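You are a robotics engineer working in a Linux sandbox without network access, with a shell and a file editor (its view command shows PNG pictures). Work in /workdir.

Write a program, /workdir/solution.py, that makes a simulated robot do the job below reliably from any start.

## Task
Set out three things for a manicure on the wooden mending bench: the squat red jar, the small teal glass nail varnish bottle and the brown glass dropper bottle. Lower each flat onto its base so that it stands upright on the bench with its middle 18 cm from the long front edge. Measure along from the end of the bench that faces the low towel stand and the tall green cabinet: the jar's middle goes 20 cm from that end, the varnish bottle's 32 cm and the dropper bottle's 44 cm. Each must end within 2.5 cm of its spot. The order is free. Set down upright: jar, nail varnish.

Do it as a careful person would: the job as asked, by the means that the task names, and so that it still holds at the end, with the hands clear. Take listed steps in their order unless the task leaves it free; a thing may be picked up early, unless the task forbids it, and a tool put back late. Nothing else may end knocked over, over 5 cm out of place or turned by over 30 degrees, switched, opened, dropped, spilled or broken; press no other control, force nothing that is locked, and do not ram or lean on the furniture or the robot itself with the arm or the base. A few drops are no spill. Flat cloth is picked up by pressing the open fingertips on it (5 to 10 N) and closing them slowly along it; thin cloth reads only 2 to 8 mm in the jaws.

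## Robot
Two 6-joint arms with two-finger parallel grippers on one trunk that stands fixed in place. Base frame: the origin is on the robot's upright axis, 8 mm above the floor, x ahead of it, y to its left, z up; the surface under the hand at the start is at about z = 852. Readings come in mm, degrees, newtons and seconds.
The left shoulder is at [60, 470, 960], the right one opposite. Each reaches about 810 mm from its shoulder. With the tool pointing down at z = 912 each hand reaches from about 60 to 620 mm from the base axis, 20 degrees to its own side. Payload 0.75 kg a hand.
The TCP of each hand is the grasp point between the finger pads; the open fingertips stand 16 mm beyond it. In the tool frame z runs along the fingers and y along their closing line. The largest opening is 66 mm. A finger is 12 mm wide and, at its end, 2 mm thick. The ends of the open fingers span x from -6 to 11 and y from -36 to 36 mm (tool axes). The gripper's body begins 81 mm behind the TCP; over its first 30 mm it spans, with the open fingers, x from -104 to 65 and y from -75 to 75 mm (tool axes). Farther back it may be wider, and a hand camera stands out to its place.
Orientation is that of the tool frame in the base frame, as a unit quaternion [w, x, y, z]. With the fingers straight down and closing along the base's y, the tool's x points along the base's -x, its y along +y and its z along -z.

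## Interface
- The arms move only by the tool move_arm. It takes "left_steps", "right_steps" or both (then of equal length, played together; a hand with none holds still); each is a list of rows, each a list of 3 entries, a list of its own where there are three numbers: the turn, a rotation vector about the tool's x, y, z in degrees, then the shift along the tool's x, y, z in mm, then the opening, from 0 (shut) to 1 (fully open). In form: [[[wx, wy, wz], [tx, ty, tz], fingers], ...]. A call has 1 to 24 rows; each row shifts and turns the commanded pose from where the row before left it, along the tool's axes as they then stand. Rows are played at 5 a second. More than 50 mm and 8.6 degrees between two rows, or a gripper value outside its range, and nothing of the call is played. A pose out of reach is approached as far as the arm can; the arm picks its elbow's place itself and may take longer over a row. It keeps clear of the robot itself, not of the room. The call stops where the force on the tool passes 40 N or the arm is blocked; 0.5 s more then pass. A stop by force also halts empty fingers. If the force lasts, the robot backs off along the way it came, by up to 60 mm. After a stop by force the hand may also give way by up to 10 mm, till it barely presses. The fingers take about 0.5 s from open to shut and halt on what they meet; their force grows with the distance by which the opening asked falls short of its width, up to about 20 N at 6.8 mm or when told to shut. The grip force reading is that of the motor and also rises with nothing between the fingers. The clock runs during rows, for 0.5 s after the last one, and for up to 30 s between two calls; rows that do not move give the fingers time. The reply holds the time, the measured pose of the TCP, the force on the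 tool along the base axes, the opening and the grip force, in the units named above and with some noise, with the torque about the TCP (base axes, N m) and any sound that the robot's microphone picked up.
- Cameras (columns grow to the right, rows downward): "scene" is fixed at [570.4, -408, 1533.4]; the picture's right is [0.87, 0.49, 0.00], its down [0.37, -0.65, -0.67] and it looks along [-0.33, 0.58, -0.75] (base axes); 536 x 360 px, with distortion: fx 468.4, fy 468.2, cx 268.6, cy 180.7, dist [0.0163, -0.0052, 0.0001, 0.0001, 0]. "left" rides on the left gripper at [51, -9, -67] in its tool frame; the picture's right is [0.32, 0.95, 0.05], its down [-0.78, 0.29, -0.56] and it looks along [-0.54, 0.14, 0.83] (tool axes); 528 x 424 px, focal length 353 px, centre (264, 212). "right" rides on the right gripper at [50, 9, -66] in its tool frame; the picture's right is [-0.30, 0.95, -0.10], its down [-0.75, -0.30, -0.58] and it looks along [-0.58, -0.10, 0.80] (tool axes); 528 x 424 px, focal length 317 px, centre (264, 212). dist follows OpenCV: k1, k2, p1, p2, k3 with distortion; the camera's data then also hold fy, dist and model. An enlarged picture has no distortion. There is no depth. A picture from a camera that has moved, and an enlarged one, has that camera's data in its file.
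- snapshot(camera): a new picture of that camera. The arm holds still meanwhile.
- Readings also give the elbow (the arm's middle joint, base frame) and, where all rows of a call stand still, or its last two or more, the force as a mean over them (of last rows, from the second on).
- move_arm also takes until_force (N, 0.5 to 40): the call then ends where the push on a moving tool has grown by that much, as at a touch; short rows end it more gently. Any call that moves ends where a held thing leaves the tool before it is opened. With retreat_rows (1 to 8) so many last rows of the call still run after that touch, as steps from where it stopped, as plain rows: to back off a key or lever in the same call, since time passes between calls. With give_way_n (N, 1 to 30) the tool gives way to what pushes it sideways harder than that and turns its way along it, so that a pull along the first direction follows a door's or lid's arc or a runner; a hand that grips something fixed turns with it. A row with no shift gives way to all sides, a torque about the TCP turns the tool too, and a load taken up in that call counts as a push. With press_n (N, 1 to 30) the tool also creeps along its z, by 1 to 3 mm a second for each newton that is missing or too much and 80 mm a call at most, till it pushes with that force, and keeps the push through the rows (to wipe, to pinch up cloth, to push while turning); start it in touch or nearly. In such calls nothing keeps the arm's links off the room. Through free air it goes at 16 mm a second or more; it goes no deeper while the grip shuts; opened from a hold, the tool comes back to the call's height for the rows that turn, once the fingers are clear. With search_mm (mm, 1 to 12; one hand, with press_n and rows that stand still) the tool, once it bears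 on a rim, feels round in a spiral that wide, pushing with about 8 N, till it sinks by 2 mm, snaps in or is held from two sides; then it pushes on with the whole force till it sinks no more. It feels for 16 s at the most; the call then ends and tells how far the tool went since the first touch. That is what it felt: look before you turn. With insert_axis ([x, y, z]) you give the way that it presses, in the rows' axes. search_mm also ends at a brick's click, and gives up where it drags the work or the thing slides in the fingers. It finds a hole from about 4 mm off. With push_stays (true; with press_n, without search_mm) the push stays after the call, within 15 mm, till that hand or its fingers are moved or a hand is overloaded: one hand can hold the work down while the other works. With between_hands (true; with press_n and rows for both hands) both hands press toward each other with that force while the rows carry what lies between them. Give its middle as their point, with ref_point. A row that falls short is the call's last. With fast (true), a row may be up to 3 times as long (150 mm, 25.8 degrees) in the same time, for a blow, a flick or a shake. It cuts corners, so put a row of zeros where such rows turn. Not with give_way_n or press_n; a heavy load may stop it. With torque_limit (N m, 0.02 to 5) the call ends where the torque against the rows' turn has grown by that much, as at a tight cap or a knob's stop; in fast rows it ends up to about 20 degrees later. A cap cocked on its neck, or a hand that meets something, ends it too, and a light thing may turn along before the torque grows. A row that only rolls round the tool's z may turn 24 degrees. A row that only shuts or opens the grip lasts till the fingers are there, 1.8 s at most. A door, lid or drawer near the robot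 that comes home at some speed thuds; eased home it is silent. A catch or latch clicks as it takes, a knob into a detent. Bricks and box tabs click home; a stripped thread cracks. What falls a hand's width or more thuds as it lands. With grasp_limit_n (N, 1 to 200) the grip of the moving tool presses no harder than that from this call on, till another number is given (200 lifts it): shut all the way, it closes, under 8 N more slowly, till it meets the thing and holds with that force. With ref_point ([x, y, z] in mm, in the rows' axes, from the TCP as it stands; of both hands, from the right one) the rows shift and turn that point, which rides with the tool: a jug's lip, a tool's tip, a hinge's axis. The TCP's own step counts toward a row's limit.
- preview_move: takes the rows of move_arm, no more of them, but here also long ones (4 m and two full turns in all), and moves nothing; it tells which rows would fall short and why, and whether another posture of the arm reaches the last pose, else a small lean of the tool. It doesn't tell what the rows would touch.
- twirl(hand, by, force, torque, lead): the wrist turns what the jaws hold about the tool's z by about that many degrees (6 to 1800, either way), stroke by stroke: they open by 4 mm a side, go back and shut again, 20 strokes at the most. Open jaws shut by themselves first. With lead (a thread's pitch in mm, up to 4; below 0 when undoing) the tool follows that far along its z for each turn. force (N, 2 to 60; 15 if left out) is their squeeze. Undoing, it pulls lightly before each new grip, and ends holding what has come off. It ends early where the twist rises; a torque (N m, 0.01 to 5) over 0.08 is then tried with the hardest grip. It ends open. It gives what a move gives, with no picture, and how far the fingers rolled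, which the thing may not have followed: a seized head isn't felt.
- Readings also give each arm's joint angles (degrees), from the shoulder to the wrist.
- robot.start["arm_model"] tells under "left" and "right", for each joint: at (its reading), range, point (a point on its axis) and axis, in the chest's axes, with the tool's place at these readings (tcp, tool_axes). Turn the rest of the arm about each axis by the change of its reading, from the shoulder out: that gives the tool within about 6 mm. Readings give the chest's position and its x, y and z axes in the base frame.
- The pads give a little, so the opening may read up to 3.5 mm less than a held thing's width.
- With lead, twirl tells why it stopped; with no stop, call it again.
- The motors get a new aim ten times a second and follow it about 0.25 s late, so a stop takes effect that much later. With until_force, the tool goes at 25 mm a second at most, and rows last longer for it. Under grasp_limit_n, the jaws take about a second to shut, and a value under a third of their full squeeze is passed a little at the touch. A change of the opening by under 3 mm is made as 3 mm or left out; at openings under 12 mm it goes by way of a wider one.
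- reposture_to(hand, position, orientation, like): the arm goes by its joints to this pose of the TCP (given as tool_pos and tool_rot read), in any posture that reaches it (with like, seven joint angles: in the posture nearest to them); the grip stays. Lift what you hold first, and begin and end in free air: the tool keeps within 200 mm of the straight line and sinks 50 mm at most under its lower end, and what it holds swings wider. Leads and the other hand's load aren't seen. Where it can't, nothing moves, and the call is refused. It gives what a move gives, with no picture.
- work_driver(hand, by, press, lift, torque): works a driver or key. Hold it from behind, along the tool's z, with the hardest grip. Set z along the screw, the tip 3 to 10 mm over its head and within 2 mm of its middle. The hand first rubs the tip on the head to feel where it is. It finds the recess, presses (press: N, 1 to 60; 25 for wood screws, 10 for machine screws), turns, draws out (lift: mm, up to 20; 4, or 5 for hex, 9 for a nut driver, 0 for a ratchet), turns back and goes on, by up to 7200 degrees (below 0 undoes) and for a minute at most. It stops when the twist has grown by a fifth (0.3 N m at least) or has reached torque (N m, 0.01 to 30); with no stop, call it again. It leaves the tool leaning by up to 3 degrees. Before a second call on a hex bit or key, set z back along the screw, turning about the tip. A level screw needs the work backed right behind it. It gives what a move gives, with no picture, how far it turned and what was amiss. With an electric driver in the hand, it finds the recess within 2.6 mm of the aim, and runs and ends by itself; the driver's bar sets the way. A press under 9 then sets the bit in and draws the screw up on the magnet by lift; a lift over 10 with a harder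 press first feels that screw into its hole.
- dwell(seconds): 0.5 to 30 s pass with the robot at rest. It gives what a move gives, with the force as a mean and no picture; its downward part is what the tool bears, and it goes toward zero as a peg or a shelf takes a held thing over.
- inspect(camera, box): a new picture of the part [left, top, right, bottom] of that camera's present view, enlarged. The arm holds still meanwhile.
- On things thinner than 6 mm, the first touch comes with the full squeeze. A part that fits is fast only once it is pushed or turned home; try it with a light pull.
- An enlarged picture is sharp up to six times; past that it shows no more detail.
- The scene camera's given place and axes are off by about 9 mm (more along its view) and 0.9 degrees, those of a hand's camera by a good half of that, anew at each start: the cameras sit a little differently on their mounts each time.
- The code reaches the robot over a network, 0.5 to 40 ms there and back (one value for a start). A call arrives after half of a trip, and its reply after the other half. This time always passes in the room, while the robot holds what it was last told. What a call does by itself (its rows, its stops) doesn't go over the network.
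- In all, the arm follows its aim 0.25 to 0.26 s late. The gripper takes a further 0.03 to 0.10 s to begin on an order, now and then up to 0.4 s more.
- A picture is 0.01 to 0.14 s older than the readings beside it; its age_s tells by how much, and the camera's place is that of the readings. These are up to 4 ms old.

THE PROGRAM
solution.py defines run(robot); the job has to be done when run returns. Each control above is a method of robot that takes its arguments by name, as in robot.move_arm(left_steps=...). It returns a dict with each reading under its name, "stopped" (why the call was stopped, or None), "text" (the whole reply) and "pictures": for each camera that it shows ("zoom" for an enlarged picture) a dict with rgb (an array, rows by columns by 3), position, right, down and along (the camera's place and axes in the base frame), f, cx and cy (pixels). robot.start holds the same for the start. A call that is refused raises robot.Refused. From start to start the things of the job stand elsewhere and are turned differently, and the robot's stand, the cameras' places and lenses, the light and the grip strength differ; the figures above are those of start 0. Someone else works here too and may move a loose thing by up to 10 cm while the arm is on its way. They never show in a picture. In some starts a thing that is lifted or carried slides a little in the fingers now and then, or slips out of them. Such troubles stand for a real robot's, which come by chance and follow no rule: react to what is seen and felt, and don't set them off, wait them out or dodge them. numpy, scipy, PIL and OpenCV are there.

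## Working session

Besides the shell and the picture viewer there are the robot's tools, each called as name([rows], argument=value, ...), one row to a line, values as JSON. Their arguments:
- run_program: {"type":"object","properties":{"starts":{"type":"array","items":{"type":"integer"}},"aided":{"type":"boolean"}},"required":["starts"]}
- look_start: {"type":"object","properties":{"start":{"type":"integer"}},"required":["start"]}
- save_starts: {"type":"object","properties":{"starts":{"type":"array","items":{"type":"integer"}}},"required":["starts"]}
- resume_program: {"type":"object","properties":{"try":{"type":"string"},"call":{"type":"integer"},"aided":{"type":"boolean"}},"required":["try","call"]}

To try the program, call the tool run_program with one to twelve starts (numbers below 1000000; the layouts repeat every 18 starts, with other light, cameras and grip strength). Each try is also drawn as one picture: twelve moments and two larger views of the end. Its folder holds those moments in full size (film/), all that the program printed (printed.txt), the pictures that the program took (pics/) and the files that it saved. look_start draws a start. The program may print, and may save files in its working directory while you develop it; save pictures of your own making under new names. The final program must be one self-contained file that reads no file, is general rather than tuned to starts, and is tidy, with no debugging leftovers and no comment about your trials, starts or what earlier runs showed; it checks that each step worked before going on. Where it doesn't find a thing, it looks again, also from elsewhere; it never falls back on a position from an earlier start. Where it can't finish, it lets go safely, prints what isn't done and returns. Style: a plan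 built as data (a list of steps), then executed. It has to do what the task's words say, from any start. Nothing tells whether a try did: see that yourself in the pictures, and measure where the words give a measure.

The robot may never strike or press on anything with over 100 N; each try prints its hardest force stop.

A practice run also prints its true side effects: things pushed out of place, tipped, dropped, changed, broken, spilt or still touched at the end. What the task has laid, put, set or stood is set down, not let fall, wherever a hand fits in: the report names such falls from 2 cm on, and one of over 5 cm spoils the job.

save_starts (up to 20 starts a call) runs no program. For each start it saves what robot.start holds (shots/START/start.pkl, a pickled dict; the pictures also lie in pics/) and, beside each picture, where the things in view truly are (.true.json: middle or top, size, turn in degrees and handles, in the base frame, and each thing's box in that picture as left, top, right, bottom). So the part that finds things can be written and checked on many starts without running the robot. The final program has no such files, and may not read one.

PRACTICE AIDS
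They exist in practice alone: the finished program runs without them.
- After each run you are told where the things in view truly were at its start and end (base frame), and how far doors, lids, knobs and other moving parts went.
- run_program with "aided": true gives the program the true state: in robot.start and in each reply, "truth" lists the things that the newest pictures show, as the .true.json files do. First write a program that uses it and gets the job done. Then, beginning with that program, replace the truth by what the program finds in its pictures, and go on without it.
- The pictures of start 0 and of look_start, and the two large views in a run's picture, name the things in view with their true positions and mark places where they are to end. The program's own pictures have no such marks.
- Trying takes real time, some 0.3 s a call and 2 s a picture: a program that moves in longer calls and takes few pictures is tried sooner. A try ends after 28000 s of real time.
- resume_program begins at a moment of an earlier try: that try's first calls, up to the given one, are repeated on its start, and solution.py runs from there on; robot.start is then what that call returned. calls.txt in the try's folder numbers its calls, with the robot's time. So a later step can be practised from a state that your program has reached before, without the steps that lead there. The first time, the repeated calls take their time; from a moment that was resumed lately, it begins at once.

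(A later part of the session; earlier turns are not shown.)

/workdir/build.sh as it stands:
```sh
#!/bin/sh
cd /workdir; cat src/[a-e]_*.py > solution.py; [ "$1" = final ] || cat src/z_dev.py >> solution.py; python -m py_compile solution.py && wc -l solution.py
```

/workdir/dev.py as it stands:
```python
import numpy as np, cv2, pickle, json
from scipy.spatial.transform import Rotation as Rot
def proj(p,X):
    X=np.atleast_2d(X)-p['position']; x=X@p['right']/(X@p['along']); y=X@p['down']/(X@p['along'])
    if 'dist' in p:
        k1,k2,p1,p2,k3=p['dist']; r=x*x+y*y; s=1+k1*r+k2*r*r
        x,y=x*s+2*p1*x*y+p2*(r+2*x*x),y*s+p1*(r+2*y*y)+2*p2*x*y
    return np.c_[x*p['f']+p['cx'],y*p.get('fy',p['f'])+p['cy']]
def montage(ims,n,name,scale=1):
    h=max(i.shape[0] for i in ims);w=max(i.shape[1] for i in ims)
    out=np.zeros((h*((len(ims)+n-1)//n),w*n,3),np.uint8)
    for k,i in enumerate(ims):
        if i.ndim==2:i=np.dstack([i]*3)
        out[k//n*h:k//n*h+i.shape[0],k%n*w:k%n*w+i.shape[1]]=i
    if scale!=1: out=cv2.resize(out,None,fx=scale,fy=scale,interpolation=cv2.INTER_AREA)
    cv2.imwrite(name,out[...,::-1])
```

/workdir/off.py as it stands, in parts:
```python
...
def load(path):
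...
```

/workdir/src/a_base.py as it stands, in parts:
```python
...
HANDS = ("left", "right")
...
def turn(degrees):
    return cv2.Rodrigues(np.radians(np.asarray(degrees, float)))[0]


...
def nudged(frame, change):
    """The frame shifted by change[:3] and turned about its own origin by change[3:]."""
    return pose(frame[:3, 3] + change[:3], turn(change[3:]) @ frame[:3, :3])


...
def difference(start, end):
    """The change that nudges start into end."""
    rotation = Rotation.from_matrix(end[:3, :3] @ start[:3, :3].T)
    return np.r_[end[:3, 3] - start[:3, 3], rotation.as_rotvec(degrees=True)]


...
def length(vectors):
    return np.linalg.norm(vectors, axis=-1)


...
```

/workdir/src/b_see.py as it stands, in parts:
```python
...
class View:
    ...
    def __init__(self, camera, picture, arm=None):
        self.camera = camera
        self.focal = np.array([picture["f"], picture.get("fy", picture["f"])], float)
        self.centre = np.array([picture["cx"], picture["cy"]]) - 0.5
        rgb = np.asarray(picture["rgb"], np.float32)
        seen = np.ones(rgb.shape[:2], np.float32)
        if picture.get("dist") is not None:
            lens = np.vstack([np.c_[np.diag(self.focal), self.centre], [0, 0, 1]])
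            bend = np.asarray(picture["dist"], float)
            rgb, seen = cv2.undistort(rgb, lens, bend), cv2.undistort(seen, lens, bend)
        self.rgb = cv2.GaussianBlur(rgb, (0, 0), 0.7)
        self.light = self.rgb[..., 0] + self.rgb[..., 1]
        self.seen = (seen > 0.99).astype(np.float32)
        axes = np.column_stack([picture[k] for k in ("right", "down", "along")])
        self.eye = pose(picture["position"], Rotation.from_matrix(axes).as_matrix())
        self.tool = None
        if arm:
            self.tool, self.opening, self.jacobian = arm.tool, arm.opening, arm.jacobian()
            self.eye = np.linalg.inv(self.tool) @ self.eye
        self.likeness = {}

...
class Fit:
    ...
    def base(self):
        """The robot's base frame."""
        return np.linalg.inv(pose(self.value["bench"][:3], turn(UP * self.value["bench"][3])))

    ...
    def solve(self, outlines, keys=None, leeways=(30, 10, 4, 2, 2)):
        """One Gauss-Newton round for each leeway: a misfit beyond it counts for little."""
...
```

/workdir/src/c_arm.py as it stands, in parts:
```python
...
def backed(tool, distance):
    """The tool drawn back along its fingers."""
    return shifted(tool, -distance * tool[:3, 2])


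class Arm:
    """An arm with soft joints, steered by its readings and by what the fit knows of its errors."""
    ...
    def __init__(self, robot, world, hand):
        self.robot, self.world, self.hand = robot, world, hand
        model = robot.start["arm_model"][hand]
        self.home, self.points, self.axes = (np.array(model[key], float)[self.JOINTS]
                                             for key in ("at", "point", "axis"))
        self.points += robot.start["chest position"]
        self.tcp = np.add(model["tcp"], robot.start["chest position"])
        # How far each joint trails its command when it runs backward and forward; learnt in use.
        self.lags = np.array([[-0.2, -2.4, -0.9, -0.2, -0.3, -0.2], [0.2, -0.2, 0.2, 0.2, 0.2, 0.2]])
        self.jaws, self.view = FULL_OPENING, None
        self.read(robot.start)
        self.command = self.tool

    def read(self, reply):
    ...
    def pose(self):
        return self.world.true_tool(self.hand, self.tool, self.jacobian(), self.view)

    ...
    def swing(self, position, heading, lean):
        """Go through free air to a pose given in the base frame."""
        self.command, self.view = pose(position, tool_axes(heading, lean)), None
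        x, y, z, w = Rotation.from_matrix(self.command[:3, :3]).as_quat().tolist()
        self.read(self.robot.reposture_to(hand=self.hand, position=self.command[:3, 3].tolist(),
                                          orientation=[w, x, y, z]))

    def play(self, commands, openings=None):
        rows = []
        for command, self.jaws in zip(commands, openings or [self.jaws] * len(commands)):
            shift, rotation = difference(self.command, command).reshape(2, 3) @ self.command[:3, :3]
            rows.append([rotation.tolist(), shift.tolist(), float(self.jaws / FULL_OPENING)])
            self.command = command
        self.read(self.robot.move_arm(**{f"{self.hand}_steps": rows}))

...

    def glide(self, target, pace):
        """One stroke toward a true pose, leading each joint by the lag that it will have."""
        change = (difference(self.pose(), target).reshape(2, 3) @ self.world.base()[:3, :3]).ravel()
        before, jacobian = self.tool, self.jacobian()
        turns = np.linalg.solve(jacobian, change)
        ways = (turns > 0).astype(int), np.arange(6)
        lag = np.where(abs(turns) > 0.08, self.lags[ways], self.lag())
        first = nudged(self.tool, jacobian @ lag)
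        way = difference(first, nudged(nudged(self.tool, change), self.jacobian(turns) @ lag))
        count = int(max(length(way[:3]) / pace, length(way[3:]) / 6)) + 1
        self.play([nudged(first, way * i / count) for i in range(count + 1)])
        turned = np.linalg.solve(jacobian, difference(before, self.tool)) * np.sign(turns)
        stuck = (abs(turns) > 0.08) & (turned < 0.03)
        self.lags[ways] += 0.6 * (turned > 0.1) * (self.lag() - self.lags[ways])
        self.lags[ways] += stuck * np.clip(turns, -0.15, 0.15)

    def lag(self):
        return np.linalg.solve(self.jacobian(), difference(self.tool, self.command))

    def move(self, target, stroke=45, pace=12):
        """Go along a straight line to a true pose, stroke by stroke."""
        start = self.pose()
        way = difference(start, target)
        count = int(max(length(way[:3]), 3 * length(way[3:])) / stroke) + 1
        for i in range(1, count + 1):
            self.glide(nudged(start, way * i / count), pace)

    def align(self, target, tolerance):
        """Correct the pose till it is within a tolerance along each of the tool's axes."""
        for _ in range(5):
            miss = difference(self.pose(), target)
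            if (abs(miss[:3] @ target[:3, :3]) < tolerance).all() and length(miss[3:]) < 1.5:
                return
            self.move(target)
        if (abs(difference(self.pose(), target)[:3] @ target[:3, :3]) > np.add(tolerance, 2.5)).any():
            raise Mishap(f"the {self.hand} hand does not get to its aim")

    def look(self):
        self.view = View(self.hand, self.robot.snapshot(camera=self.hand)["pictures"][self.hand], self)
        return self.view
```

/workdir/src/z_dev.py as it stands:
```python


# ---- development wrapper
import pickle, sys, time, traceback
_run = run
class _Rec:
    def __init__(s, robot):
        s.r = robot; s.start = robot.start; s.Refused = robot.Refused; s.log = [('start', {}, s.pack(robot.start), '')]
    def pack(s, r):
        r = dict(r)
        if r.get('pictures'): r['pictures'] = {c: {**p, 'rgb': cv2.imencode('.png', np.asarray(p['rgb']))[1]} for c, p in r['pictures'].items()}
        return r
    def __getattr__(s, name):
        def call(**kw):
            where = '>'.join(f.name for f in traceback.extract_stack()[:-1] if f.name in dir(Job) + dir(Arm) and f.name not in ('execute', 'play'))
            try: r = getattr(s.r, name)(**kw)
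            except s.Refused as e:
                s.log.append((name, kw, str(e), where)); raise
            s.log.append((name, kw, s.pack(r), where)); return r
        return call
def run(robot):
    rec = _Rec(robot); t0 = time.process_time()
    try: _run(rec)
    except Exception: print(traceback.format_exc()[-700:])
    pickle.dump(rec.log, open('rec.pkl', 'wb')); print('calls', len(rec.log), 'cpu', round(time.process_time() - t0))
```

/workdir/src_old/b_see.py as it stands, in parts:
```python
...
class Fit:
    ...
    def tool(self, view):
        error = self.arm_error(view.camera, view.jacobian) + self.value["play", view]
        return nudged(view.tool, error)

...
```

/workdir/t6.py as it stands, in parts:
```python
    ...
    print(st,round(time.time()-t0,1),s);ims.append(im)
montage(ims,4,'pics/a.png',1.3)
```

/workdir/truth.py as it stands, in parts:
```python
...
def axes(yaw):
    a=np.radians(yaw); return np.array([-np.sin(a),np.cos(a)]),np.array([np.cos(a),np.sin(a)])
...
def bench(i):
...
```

run_program(starts=[0,4], aided=true)

```text
start 0: the program ran to its end; ended at 503 s after 422 calls; force stops 0; side effects: none; picture: runs/007_start0/film.png
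truly, at the start (base frame, mm): face scrub jar middle [432.0, 153.0, 885.0], turned 11.0 degrees; mending bench top [478.0, 829.0, 852.0], turned -85.0 degrees; nail varnish middle [498.0, 129.0, 889.0], turned -76.0 degrees; dropper bottle middle [360.0, -166.0, 897.0], turned 121.0 degrees; battery middle [596.0, -44.0, 858.0], turned -75.0 degrees; battery middle [602.0, -119.0, 858.0], turned -70.0 degrees; folded glasses middle [593.0, 217.0, 872.0], turned -80.0 degrees; bangle middle [592.0, 51.0, 857.0], turned 148.0 degrees; battery middle [635.0, -41.0, 858.0], turned -85.0 degrees; battery middle [642.0, -115.0, 858.0], turned -80.0 degrees; lint roller middle [598.0, 378.0, 877.0], turned -165.0 degrees; battery test button middle [731.0, -193.0, 875.0], slid to -0.0 (shut 0.0, open 3.0); sewing tape measure middle [535.0, 498.0, 859.0], turned -115.0 degrees
truly, at the end (base frame, mm): face scrub jar middle [445.0, -125.0, 885.0], turned 11.0 degrees; mending bench top [478.0, 829.0, 852.0], turned -85.0 degrees; nail varnish middle [437.0, -4.0, 889.0], turned -75.0 degrees; dropper bottle middle [421.0, 113.0, 897.0], turned 120.0 degrees; lint roller middle [598.0, 378.0, 877.0], turned -165.0 degrees; sewing tape measure middle [535.0, 498.0, 859.0], turned -115.0 degrees; thread spool middle [496.0, 620.0, 876.0], turned -175.0 degrees; thread spool middle [493.0, 660.0, 876.0], turned -175.0 degrees; empty bobbin middle [556.0, 630.0, 857.0], turned -175.0 degrees; folded glasses middle [593.0, 217.0, 872.0], turned -80.0 degrees; empty bobbin middle [553.0, 665.0, 857.0], turned -175.0 degrees
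truly, parts that move: battery test button slides from 0 (shut) to 3 (open) mm: -0 at the start, -0 to -0 on the way, -0 at the end; ultrasonic cleaner button slides from 0 (shut) to 3 (open) mm: -0 at the start, -0 to -0 on the way, -0 at the end; top right bench drawer slides from 0 (shut) to 408 (open) mm: 0 at the start, 0 to 0 on the way, 0 at the end; battery charger front contact spring slides from 0 (shut) to 4 (open) mm: -0 at the start, -0 to -0 on the way, -0 at the end; second right bench drawer slides from 0 (shut) to 408 (open) mm: 0 at the start, 0 to 0 on the way, 0 at the end; label print button slides from 0 (shut) to 3 (open) mm: -0 at the start, -0 to -0 on the way, -0 at the end; battery tester front contact spring slides from 0 (shut) to 4 (open) mm: -0 at the start, -0 to -0 on the way, -0 at the end
take, dropper bottle: the left hand does not get to its aim
take, dropper bottle: the left hand does not get to its aim
take, dropper bottle: the left hand does not get to its aim
calls 423 cpu 68

start 4: the program ran to its end; ended at 202 s after 171 calls; force stops 0; side effects: none; picture: runs/007_start4/film.png
truly, at the start (base frame, mm): face scrub jar middle [353.0, -61.0, 890.0], turned 33.0 degrees; mending bench top [517.0, 757.0, 858.0], turned -90.0 degrees; nail varnish middle [436.0, 76.0, 893.0], turned -136.0 degrees; dropper bottle middle [395.0, -263.0, 904.0], turned 14.0 degrees; bangle middle [550.0, 7.0, 864.0], turned -180.0 degrees; folded glasses middle [579.0, 138.0, 879.0], turned -85.0 degrees; lint roller middle [599.0, 298.0, 884.0], turned -170.0 degrees; battery middle [560.0, -123.0, 865.0], turned -80.0 degrees; battery middle [561.0, -198.0, 865.0], turned -75.0 degrees; battery middle [600.0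, -122.0, 865.0], turned -90.0 degrees; battery middle [601.0, -197.0, 865.0], turned -85.0 degrees
truly, at the end (base frame, mm): face scrub jar middle [400.0, -193.0, 890.0], turned 33.0 degrees; mending bench top [517.0, 757.0, 858.0], turned -90.0 degrees; nail varnish middle [402.0, -73.0, 893.0], turned -137.0 degrees; dropper bottle middle [401.0, 52.0, 904.0], turned 15.0 degrees; thread spool middle [518.0, 547.0, 883.0], turned -180.0 degrees; sewing tape measure middle [546.0, 423.0, 866.0], turned -120.0 degrees; thread spool middle [517.0, 587.0, 883.0], turned -180.0 degrees; lint roller middle [599.0, 298.0, 884.0], turned -170.0 degrees; empty bobbin middle [578.0, 553.0, 864.0], turned -180.0 degrees; empty bobbin middle [577.0, 588.0, 864.0], turned -180.0 degrees; battery middle [561.0, -198.0, 865.0], turned -75.0 degrees; battery middle [601.0, -197.0, 865.0], turned -85.0 degrees; size tab middle [547.0, 697.0, 859.0], turned -100.0 degrees; folded glasses middle [579.0, 138.0, 879.0], turned -85.0 degrees
truly, parts that move: battery test button slides from 0 (shut) to 3 (open) mm: -0 at the start, -0 to -0 on the way, -0 at the end; top right bench drawer slides from 0 (shut) to 408 (open) mm: 0 at the start, 0 to 0 on the way, 0 at the end; ultrasonic cleaner button slides from 0 (shut) to 3 (open) mm: -0 at the start, -0 to -0 on the way, -0 at the end; battery tester front contact spring slides from 0 (shut) to 4 (open) mm: -0 at the start, -0 to -0 on the way, -0 at the end
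calls 172 cpu 29
```

```bash
cd /workdir && ls runs/007_start0 && cat > ana.py <<'E'
import sys,pickle,glob,numpy as np,truth as TR
np.set_printoptions(precision=1,suppress=True,linewidth=190)
def rec(d): return pickle.load(open(f'/workdir/runs/{d}/rec.pkl','rb'))
def inb(st,p):
    c,yaw,z=TR.bench(st);u,n=TR.axes(yaw);d=np.array(p[:2])-c;return np.array([d@n,d@u,p[2]-z])
def trace(d,a=0,b=9999):
    st=int(d.split('start')[1]);L=rec(d)
    for i,(name,kw,r,where) in enumerate(L):
        if not a<=i<b: continue
        if isinstance(r,str): print(i,name,where,'REFUSED',r);continue
        if name=='snapshot':
            print(i,'snap',kw['camera'],' '.join(f"{t['name'][:4]}{inb(st,[*t['centre'][:2],t['foot_top_z'][0]]).round()}t{t.get('tilt')}" for t in r.get('truth',[]) if t['name'] in TR.NAMES.values()))
        elif name!='start':
            h=kw.get('hand') or ('left' if 'left_steps' in kw else 'right')
            extra=[l for l in r['text'].split('\n') if l and not l.startswith(('left_','right_','chest','time'))]
            print(i,where,h[0],inb(st,r[h+'_tool_pos']),'q',np.array(r[h+'_joint angles'])[[0,1,3,4,5,6]],'fz',r[h+'_contact_force'][2],'w',r[h+'_gripper_width'],r['stopped'] or '',*[e[:90] for e in extra])
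if __name__=='__main__': trace(sys.argv[1],*map(int,sys.argv[2:]))
E
python ana.py 007_start4 16 56
```

```text
calls.txt
film
film.png
pics
printed.txt
rec.pkl
solution.py
16 snap right face[133. 332.  -0.]t0 nail[216. 469.  -0.]t0 drop[174. 130.  -0.]t0
17 snap scene face[133. 332.  -0.]t0 nail[216. 469.  -0.]t0 drop[174. 130.  -0.]t0
18 take>set_jaws r [132.9 -24.5 283.5] q [ 13.   -7.1  82.5  -4.6 108.5 -63.3] fz 10.5 w 66.0  right joints allow a turn about the tool's z of: [230.0, -110.0]
19 take>move>glide r [130.8  64.4 252.6] q [ 27.3  -2.7  83.6  -2.5 104.  -44.3] fz -0.2 w 66.0  right joints allow a turn about the tool's z of: [210.0, -130.0]
20 take>move>glide r [135.4 156.6 225.8] q [ 38.9   6.5  77.3  -1.4 100.4 -27.9] fz -6.2 w 66.0  right joints allow a turn about the tool's z of: [200.0, -140.0]
21 take>move>glide r [138.2 249.4 194.8] q [ 47.6  19.3  65.2  -0.2  98.9 -15.3] fz -7.3 w 66.0  right joints allow a turn about the tool's z of: [190.0, -160.0]
22 take>move>glide r [140.8 341.2 166.1] q [ 54.2  37.4  40.7   0.1 104.3  -4.2] fz -11.4 w 66.0  right joints allow a turn about the tool's z of: [180.0, -170.0]
23 take>move>glide r [143.  340.6 171. ] q [ 54.1  37.6  39.4  -0.2 105.   -4.5] fz 8.4 w 66.0  right joints allow a turn about the tool's z of: [180.0, -170.0]
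24 snap right face[133. 332.  -0.]t0 nail[216. 469.  -0.]t0 drop[174. 130.  -0.]t0
25 take>align>move>glide r [140.1 332.4 166.1] q [ 53.8  33.9  46.9  -0.2 100.8  -4. ] fz 8.9 w 66.0  right joints allow a turn about the tool's z of: [180.0, -170.0]
26 take>move>glide r [138.5 330.7 129.8] q [53.7 32.5 56.2  0.  93.1 -4. ] fz 5.4 w 66.0  right joints allow a turn about the tool's z of: [180.0, -170.0]
27 snap right face[133. 332.  -0.]t0 nail[216. 469.  -0.]t0 drop[174. 130.  -0.]t0
28 take>move>glide r [136.1 331.5  98.4] q [54.2 32.  63.  -0.4 86.2 -4.4] fz 3.3 w 66.0  right joints allow a turn about the tool's z of: [180.0, -170.0]
29 snap right face[133. 332.  -0.]t0 nail[216. 469.  -0.]t0 drop[174. 130.  -0.]t0
30 take>align>move>glide r [135.9 331.8  92.1] q [54.2 32.2 63.8 -0.3 85.2 -4.6] fz 5.0 w 66.0  right joints allow a turn about the tool's z of: [180.0, -170.0]
31 take>align>move>glide r [137.2 332.8  93.8] q [54.2 32.5 63.  -0.5 85.7 -4.6] fz -4.9 w 66.0  right joints allow a turn about the tool's z of: [180.0, -170.0]
32 take>move>glide r [135.4 330.8  70.6] q [54.3 32.8 67.1 -0.6 81.5 -4.5] fz 5.9 w 66.0  right joints allow a turn about the tool's z of: [180.0, -170.0]
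33 snap right face[133. 332.  -0.]t0 nail[216. 469.  -0.]t0 drop[174. 130.  -0.]t0
34 take>move>glide r [135.6 332.6  48.9] q [54.4 34.1 69.  -0.6 78.2 -4.3] fz 5.9 w 66.0  right joints allow a turn about the tool's z of: [180.0, -170.0]
35 snap right face[133. 332.  -0.]t0 nail[216. 469.  -0.]t0 drop[174. 130.  -0.]t0
36 take>set_jaws r [135.6 332.8  48.5] q [54.4 34.1 69.  -0.7 78.1 -4.2] fz 6.5 w 49.5  right joints allow a turn about the tool's z of: [180.0, -170.0]
37 take>move>glide r [136.5 333.8  69.5] q [54.4 33.6 65.9 -0.7 82.  -4.3] fz -9.3 w 49.5  right joints allow a turn about the tool's z of: [180.0, -170.0]
38 snap scene face[133. 333.  20.]t0 nail[216. 469.  -0.]t0 drop[174. 130.  -0.]t0
39 snap left face[134. 333.  22.]t0 nail[216. 469.  -0.]t0 drop[174. 130.  -0.]t0
40 carry>glide r [149.2 301.   72.1] q [51.  29.4 72.4 -0.9 79.4 -7.8] fz 0.1 w 49.5  right joints allow a turn about the tool's z of: [180.0, -160.0]
41 carry>glide r [160.2 268.1  72. ] q [ 47.5  25.8  78.5  -0.9  76.8 -11.3] fz -0.2 w 49.5  right joints allow a turn about the tool's z of: [180.0, -160.0]
42 carry>glide r [171.3 234.4  71.2] q [ 43.5  22.6  83.8  -0.9  74.5 -15.2] fz -1.1 w 49.5  right joints allow a turn about the tool's z of: [190.0, -160.0]
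43 carry>glide r [183.6 200.5  70.8] q [ 39.2  20.2  87.7  -0.7  73.  -19.5] fz -0.5 w 49.5  right joints allow a turn about the tool's z of: [190.0, -150.0]
44 set_down>lower>move>glide r [182.  200.   54.2] q [ 39.2  21.3  89.3  -0.7  70.7 -19.4] fz 5.9 w 49.5  right joints allow a turn about the tool's z of: [190.0, -150.0]
45 set_down>lower r [181.4 200.7  52.1] q [ 39.3  21.4  89.5  -0.7  70.4 -19.3] fz 5.9 w 49.5  right joints allow a turn about the tool's z of: [190.0, -150.0]
46 set_down>lower r [181.4 200.7  48.8] q [ 39.4  21.7  89.8  -0.7  69.9 -19.2] fz 4.7 w 49.5  right joints allow a turn about the tool's z of: [190.0, -150.0]
47 set_down>lower r [181.5 200.7  48.3] q [ 39.4  21.7  89.9  -0.7  69.8 -19.2] fz 8.9 w 49.5  right joints allow a turn about the tool's z of: [190.0, -150.0]
48 set_down>lower r [181.7 201.   48.5] q [ 39.4  21.7  89.9  -0.8  69.6 -19. ] fz 16.5 w 49.5  right joints allow a turn about the tool's z of: [190.0, -150.0]
49 set_down>lower r [182.2 201.5  48.5] q [ 39.4  21.7  89.9  -0.7  69.4 -19.3] fz 18.8 w 49.5  right joints allow a turn about the tool's z of: [190.0, -150.0]
50 set_down>lower r [182.3 201.6  48.3] q [ 39.4  21.7  89.9  -0.7  69.4 -19.3] fz 9.8 w 49.5  right joints allow a turn about the tool's z of: [190.0, -150.0]
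51 set_down>set_jaws r [182.1 201.4  48.3] q [ 39.4  21.7  89.9  -0.7  69.4 -19.2] fz 1.9 w 66.0  right joints allow a turn about the tool's z of: [190.0, -150.0]
52 set_down>move>glide r [182.8 201.9  78. ] q [ 39.4  19.5  87.3  -0.7  73.6 -19.2] fz -9.0 w 66.0  right joints allow a turn about the tool's z of: [190.0, -150.0]
53 set_down>move>glide r [182.3 201.2 104.8] q [ 39.4  18.3  83.8  -0.8  78.7 -19.2] fz -9.2 w 66.0  right joints allow a turn about the tool's z of: [190.0, -150.0]
54 set_down>move>glide r [182.1 201.1 133.9] q [ 39.4  17.3  79.7  -0.8  83.8 -19.3] fz -9.2 w 66.0  right joints allow a turn about the tool's z of: [190.0, -150.0]
55 set_down>move>glide r [182.1 200.9 163.4] q [ 39.4  16.9  74.7  -0.8  89.2 -19.4] fz -8.0 w 66.0  right joints allow a turn about the tool's z of: [190.0, -150.0]
```

View /workdir/runs/007_start4/film.png

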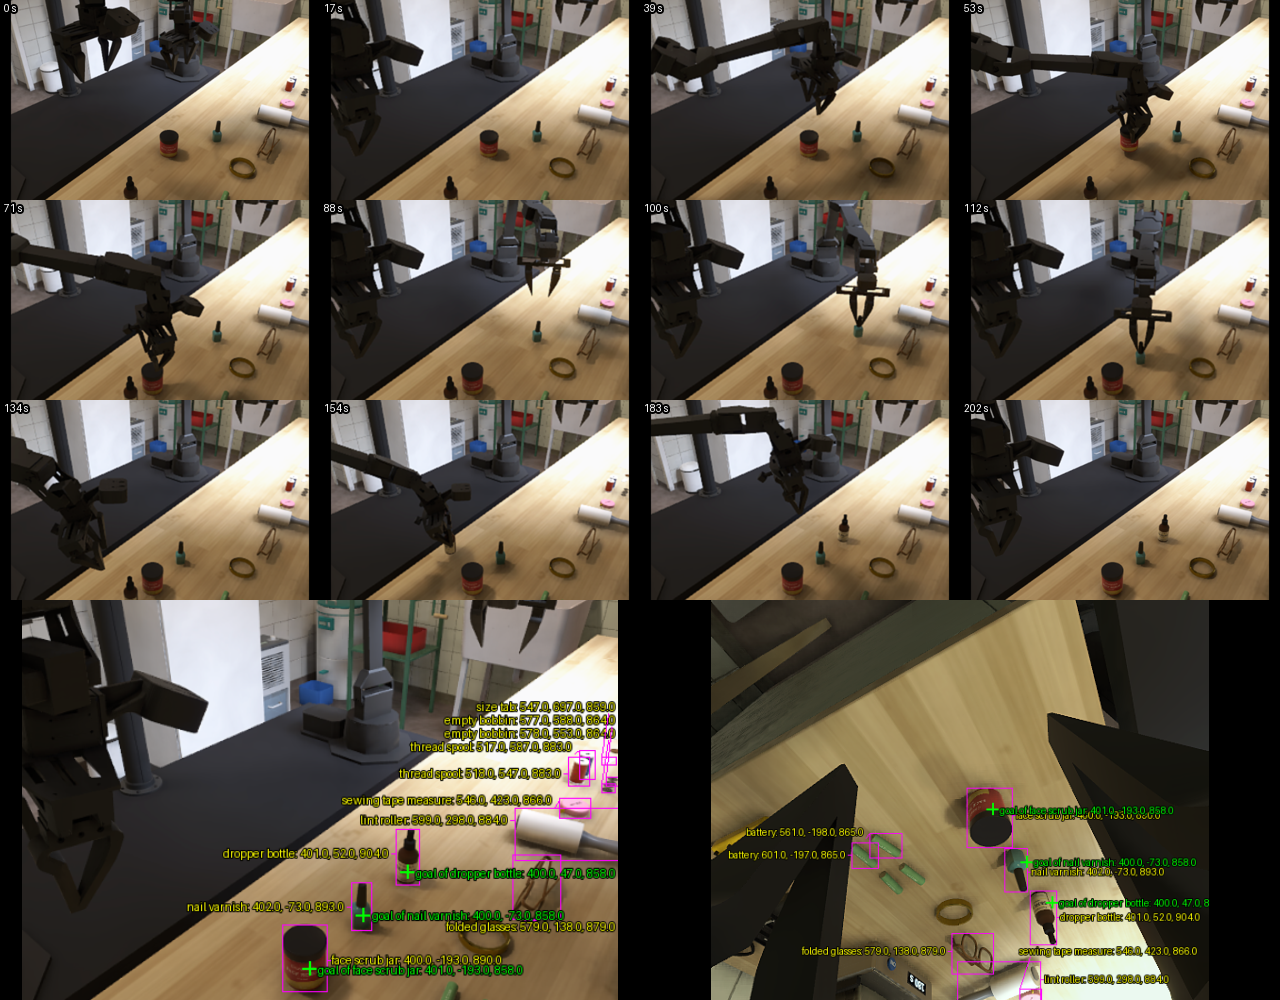

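```bash
cd /workdir && sed -i "s/if l and not l.startswith(('left_','right_','chest','time'))/if l and not l.startswith(('left_','right_','chest','time')) and 'joints allow' not in l/" ana.py && python ana.py 007_start0 > out.txt; grep -n back_off out.txt | head -3; n=$(grep -n back_off out.txt | head -1 | cut -d: -f1); sed -n "$((n-24)),$((n+1))p" out.txt
```

```text
216:216 back_off>lower>move>glide l [ 85.  322.4  47.5] q [59.7 37.6 65.   1.8 67.3  5.9] fz -0.3 w 30.6 
217:217 back_off>lower l [ 85.4 321.8  47.5] q [59.7 37.6 65.   1.8 67.   5.8] fz 1.4 w 30.6 
218:218 back_off>lower l [ 85.4 320.9  46.6] q [59.7 37.6 65.2  1.8 66.7  5.8] fz 0.7 w 30.6 
192 take>move>glide l [122.3 671.2 276.9] q [ 25.5  -7.5  85.4  -0.4 102.1 -45.8] fz 6.6 w 59.8 
193 take>move>glide l [112.3 588.3 238.6] q [ 36.5  -1.1  85.7   2.1  94.8 -29.9] fz 2.3 w 59.8 
194 take>move>glide l [ 96.9 506.1 213. ] q [ 46.3   6.3  81.5   3.1  88.3 -15.9] fz -7.6 w 59.8 
195 take>move>glide l [ 85.6 421.8 186.7] q [53.7 16.7 72.2  3.4 83.5 -4.3] fz -7.0 w 59.8 
196 take>move>glide l [ 74.6 341.  161.1] q [59.7 28.9 58.4  2.  81.2  6.3] fz -6.3 w 59.8 
197 take>move>glide l [ 74.6 340.8 162.1] q [59.7 29.1 57.8  2.  81.8  6.5] fz -8.9 w 59.8 
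198 snap left face[183. 203.   0.]t0 nail[186. 324.  -0.]t0 drop[ 85. 318.  -0.]t0
199 take>move>glide l [ 77.4 335.5 129. ] q [59.6 30.6 61.7  2.1 76.4  5.8] fz 6.5 w 59.8 
200 snap left face[183. 203.   0.]t0 nail[186. 324.  -0.]t0 drop[ 85. 318.  -0.]t0
201 take>move>glide l [ 80.9 329.   96.7] q [59.5 33.  63.7  2.4 72.   6.2] fz 6.8 w 59.8 
202 snap left face[183. 203.   0.]t0 nail[186. 324.  -0.]t0 drop[ 85. 318.  -0.]t0
203 take>move>glide l [ 85.4 324.5  73.9] q [59.4 35.4 64.   2.1 69.6  6.1] fz 6.5 w 59.8 
204 snap left face[183. 203.   0.]t0 nail[186. 324.  -0.]t0 drop[ 85. 318.  -0.]t0
205 take>align>move>glide l [ 85.5 324.4  73.8] q [59.4 35.4 64.   2.1 69.6  6.1] fz 3.9 w 59.8 
206 take>align>move>glide l [ 84.  323.9  73.4] q [59.6 35.4 64.1  2.1 69.6  6.3] fz 5.8 w 59.8 
207 take>move>glide l [ 85.9 320.3  46. ] q [59.7 37.6 65.4  1.7 66.1  6.1] fz 5.8 w 59.8 
208 snap left face[183. 203.   0.]t0 nail[186. 324.  -0.]t0 drop[ 85. 318.  -0.]t0
209 take>set_jaws l [ 85.9 320.3  45.3] q [59.7 37.7 65.4  1.7 66.1  6.1] fz 4.7 w 30.6 
210 take>move>glide l [ 85.2 321.   56.9] q [59.7 37.7 63.1  1.7 69.4  6.2] fz -8.1 w 30.6 
211 take>align>move>glide l [ 85.  321.5  57.3] q [59.7 37.7 63.   1.7 69.6  5.9] fz -4.6 w 30.6 
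212 take>align>move>glide l [ 85.5 320.5  57.4] q [59.7 37.7 63.   1.7 69.3  5.9] fz -4.5 w 30.6 
213 take>align>move>glide l [ 84.6 322.6  51.8] q [59.7 37.7 64.   1.7 68.8  6.2] fz -0.5 w 30.6 
214 take>align>move>glide l [ 84.5 322.4  55.2] q [59.7 37.7 63.3  1.8 69.6  5.9] fz -8.8 w 30.6 
215 take>align>move>glide l [ 85.7 320.5  56. ] q [59.7 37.7 63.3  1.8 69.   5.9] fz -4.5 w 30.6 
216 back_off>lower>move>glide l [ 85.  322.4  47.5] q [59.7 37.6 65.   1.8 67.3  5.9] fz -0.3 w 30.6 
217 back_off>lower l [ 85.4 321.8  47.5] q [59.7 37.6 65.   1.8 67.   5.8] fz 1.4 w 30.6 
```

```bash
cd /workdir && cat > lag2.py <<'E'
from off import *
import ana,sys
import matplotlib; matplotlib.use('Agg'); import matplotlib.pyplot as plt
D=sys.argv[1:];fig,ax=plt.subplots(2*len(D),6,figsize=(20,5*len(D)))
for di,d in enumerate(D):
    L=ana.rec(d);rob=types.SimpleNamespace(start=L[0][2]);A={h:Arm(rob,None,h) for h in HANDS};R={h:[] for h in HANDS}
    for name,kw,r,where in L[1:]:
        if name=='reposture_to':
            a=A[kw['hand']];q=kw['orientation'];a.read(r);a.command=pose(kw['position'],Rot.from_quat([*q[1:],q[0]]).as_matrix())
        if name=='move_arm':
            h='left' if 'left_steps' in kw else 'right';a=A[h];b=a.angles
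            for w,t,g in kw[h+'_steps']: a.command=a.command@pose(t,turn(w))
            a.read(r)
            if 'glide' in where: R[h].append([length((a.tool[:3,3]-120*a.tool[:3,2]-a.points[1])[:2]),*(a.angles-b),*a.lag()])
    for hi,h in enumerate(HANDS):
        M=np.array(R[h])
        for j in range(6):
            for sg,c in((1,'r'),(-1,'b')):
                for lo,hi_,mk in((.15,2,'.'),(2,99,'x')):
                    m=(sg*M[:,1+j]>lo)&(sg*M[:,1+j]<hi_);ax[2*di+hi,j].plot(M[m,0],M[m,7+j],c+mk)
            ax[2*di+hi,j].grid()
plt.tight_layout();plt.savefig('pics/a.png',dpi=80)
E
python lag2.py 007_start0 007_start4
```

```text
Traceback (most recent call last):
  File "/workdir/lag2.py", line 3, in <module>
    import matplotlib; matplotlib.use('Agg'); import matplotlib.pyplot as plt
    ^^^^^^^^^^^^^^^^^
ModuleNotFoundError: No module named 'matplotlib'
```

View /workdir/pics/a.png

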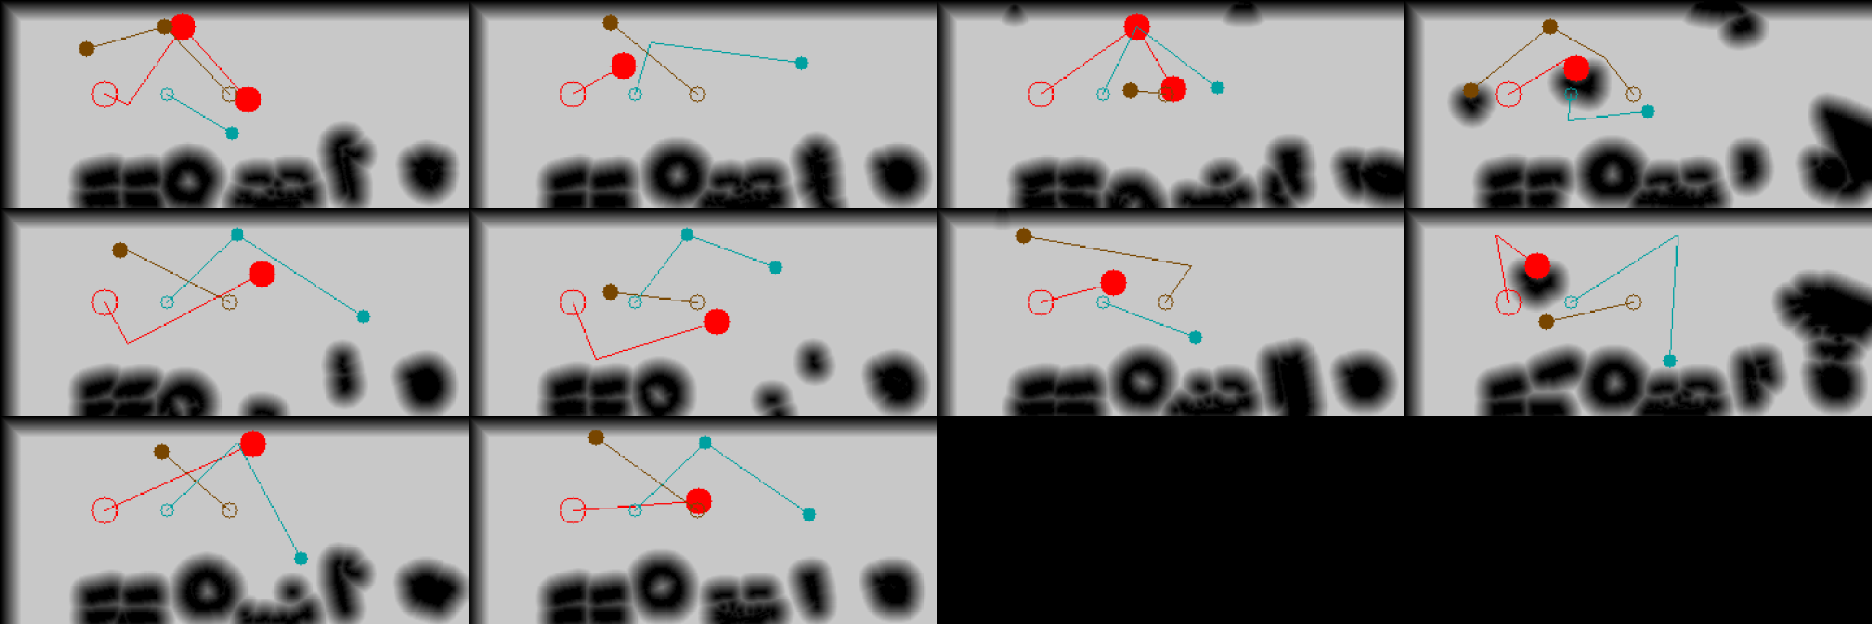

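```bash
cd /workdir && python - <<'E'
s=open('lag2.py').read()
s=s.replace("import matplotlib; matplotlib.use('Agg'); import matplotlib.pyplot as plt\n","").replace("fig,ax=plt.subplots(2*len(D),6,figsize=(20,5*len(D)))","ims=[]")
s=s[:s.index("            for sg,c in")]+'''            im=np.full((200,250,3),255,np.uint8);lo_,up=(-4,1) if j==1 else (-2,1) if j==2 else (-1,1);Y=lambda v:int((up-v)/(up-lo_)*199)
            for v in range(lo_,up+1): cv2.line(im,(0,Y(v)),(245,Y(v)),(0,0,0) if v==0 else (200,200,200))
            for m in M:
                if abs(m[1+j])>.15: cv2.circle(im,(int((m[0]-200)/1.7),Y(m[7+j])),2,(255,0,0) if m[1+j]>0 else (0,0,255),-1 if abs(m[1+j])<2 else 1)
            ims.append(im)
montage(ims,6,'pics/a.png')
'''
open('lag2.py','w').write(s)
E
python lag2.py 007_start0 007_start4
```

```text
(no output)
```

View /workdir/pics/a.png

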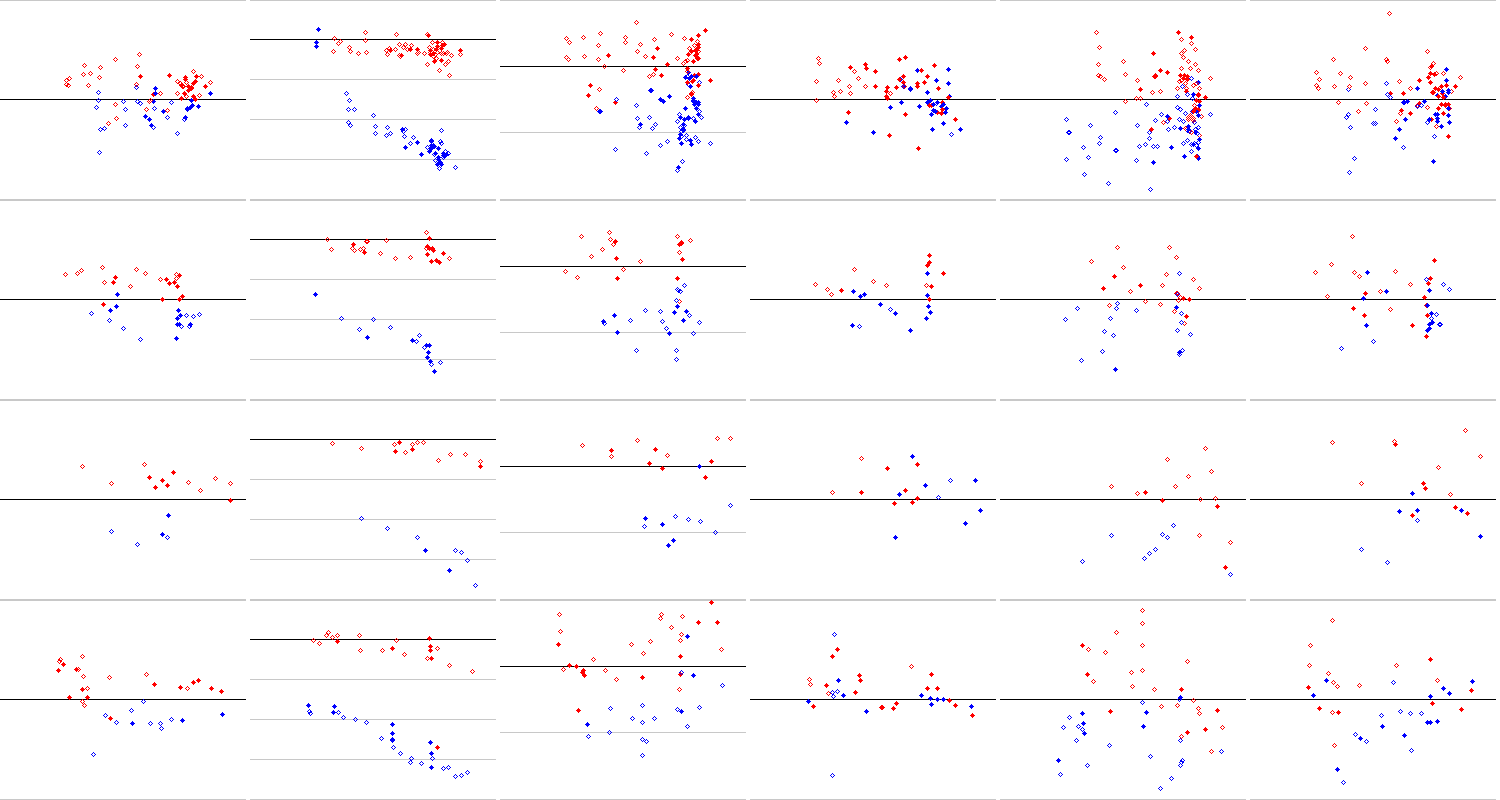

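```bash
cd /workdir && python - <<'E'
c=open('src/c_arm.py').read()
i=c.index("    def glide(");j=c.index("    def move(")
c=c[:i]+'''    def lag(self):
        return np.linalg.solve(self.jacobian(), difference(self.tool, self.command))

    def load(self, tool):
        """Factors for the lags: the shoulder's grows as the hand goes farther out."""
        lever = length((backed(tool, 120)[:3, 3] - self.points[1])[:2])
        return np.array([1, lever / 450, 1, 1, 1, 1])

    def glide(self, target, pace):
        """One stroke toward a true pose, leading each joint by the lag that it will have."""
        change = (difference(self.pose(), target).reshape(2, 3) @ self.world.base()[:3, :3]).ravel()
        before, lag = self.angles, self.lag()
        turns, commands, signs = 0.0, [], []
        for tool in (self.tool, nudged(self.tool, change)):
            jacobian = self.jacobian(turns)
            turns = np.linalg.solve(jacobian, change)
            ways = (turns > 0).astype(int), np.arange(6)
            signs.append(np.sign(turns) * (abs(turns) > 0.08))
            lag = np.where(signs[-1], self.lags[ways] * self.load(tool), lag)
            commands.append(nudged(tool, jacobian @ lag))
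        way = difference(*commands)
        count = int(max(length(way[:3]) / pace, length(way[3:]) / 6)) + 1
        self.play([nudged(commands[0], way * i / count) for i in range(count + 1)])
        surprise = np.clip(self.lag() / self.load(self.tool) - self.lags[ways], -0.6, 0.6)
        ran = (self.angles - before) * signs[1] > 0.15
        gain = np.where(ran, 0.3, surprise * signs[1] > 0) * (signs[0] == signs[1])
        self.lags[ways] += gain * surprise

'''+c[j:]
c=c.replace("[[-0.2, -2.4, -0.9, -0.2, -0.3, -0.2], [0.2, -0.2, 0.2, 0.2, 0.2, 0.2]]","[[-0.2, -2.5, -0.9, -0.1, -0.3, -0.1], [0.2, -0.2, 0.2, 0.1, 0.2, 0.1]]")
open('src/c_arm.py','w').write(c)
E
cat > res.py <<'E'
import sys,glob,re,numpy as np,ana,truth as TR
for d in sorted(glob.glob(f'/workdir/runs/{sys.argv[1]}_*'),key=lambda d:int(d.split('start')[1])):
    d=d.split('/')[-1];st=int(d.split('start')[1]);L=ana.rec(d);T={};tilt=0
    for name,kw,r,w in L:
        if isinstance(r,dict):
            for t in r.get('truth',[]):
                T[t['name']]=t
                if t['name'] in TR.NAMES.values(): tilt=max(tilt,t['tilt'])
    print(d,len(L),'grips',sum(w=='take>set_jaws' and list(kw.values())[0][-1][2]==0 for n,kw,r,w in L),'aligns',sum('align' in l[3] for l in L),'maxtilt',tilt,*[f"{k}{ana.inb(st,T[n]['centre'])[:2]-[180,a]}" for (k,n),a in zip(TR.NAMES.items(),(200,320,440)) if n in T])
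E
./build.sh
```

```text
1149 solution.py
```

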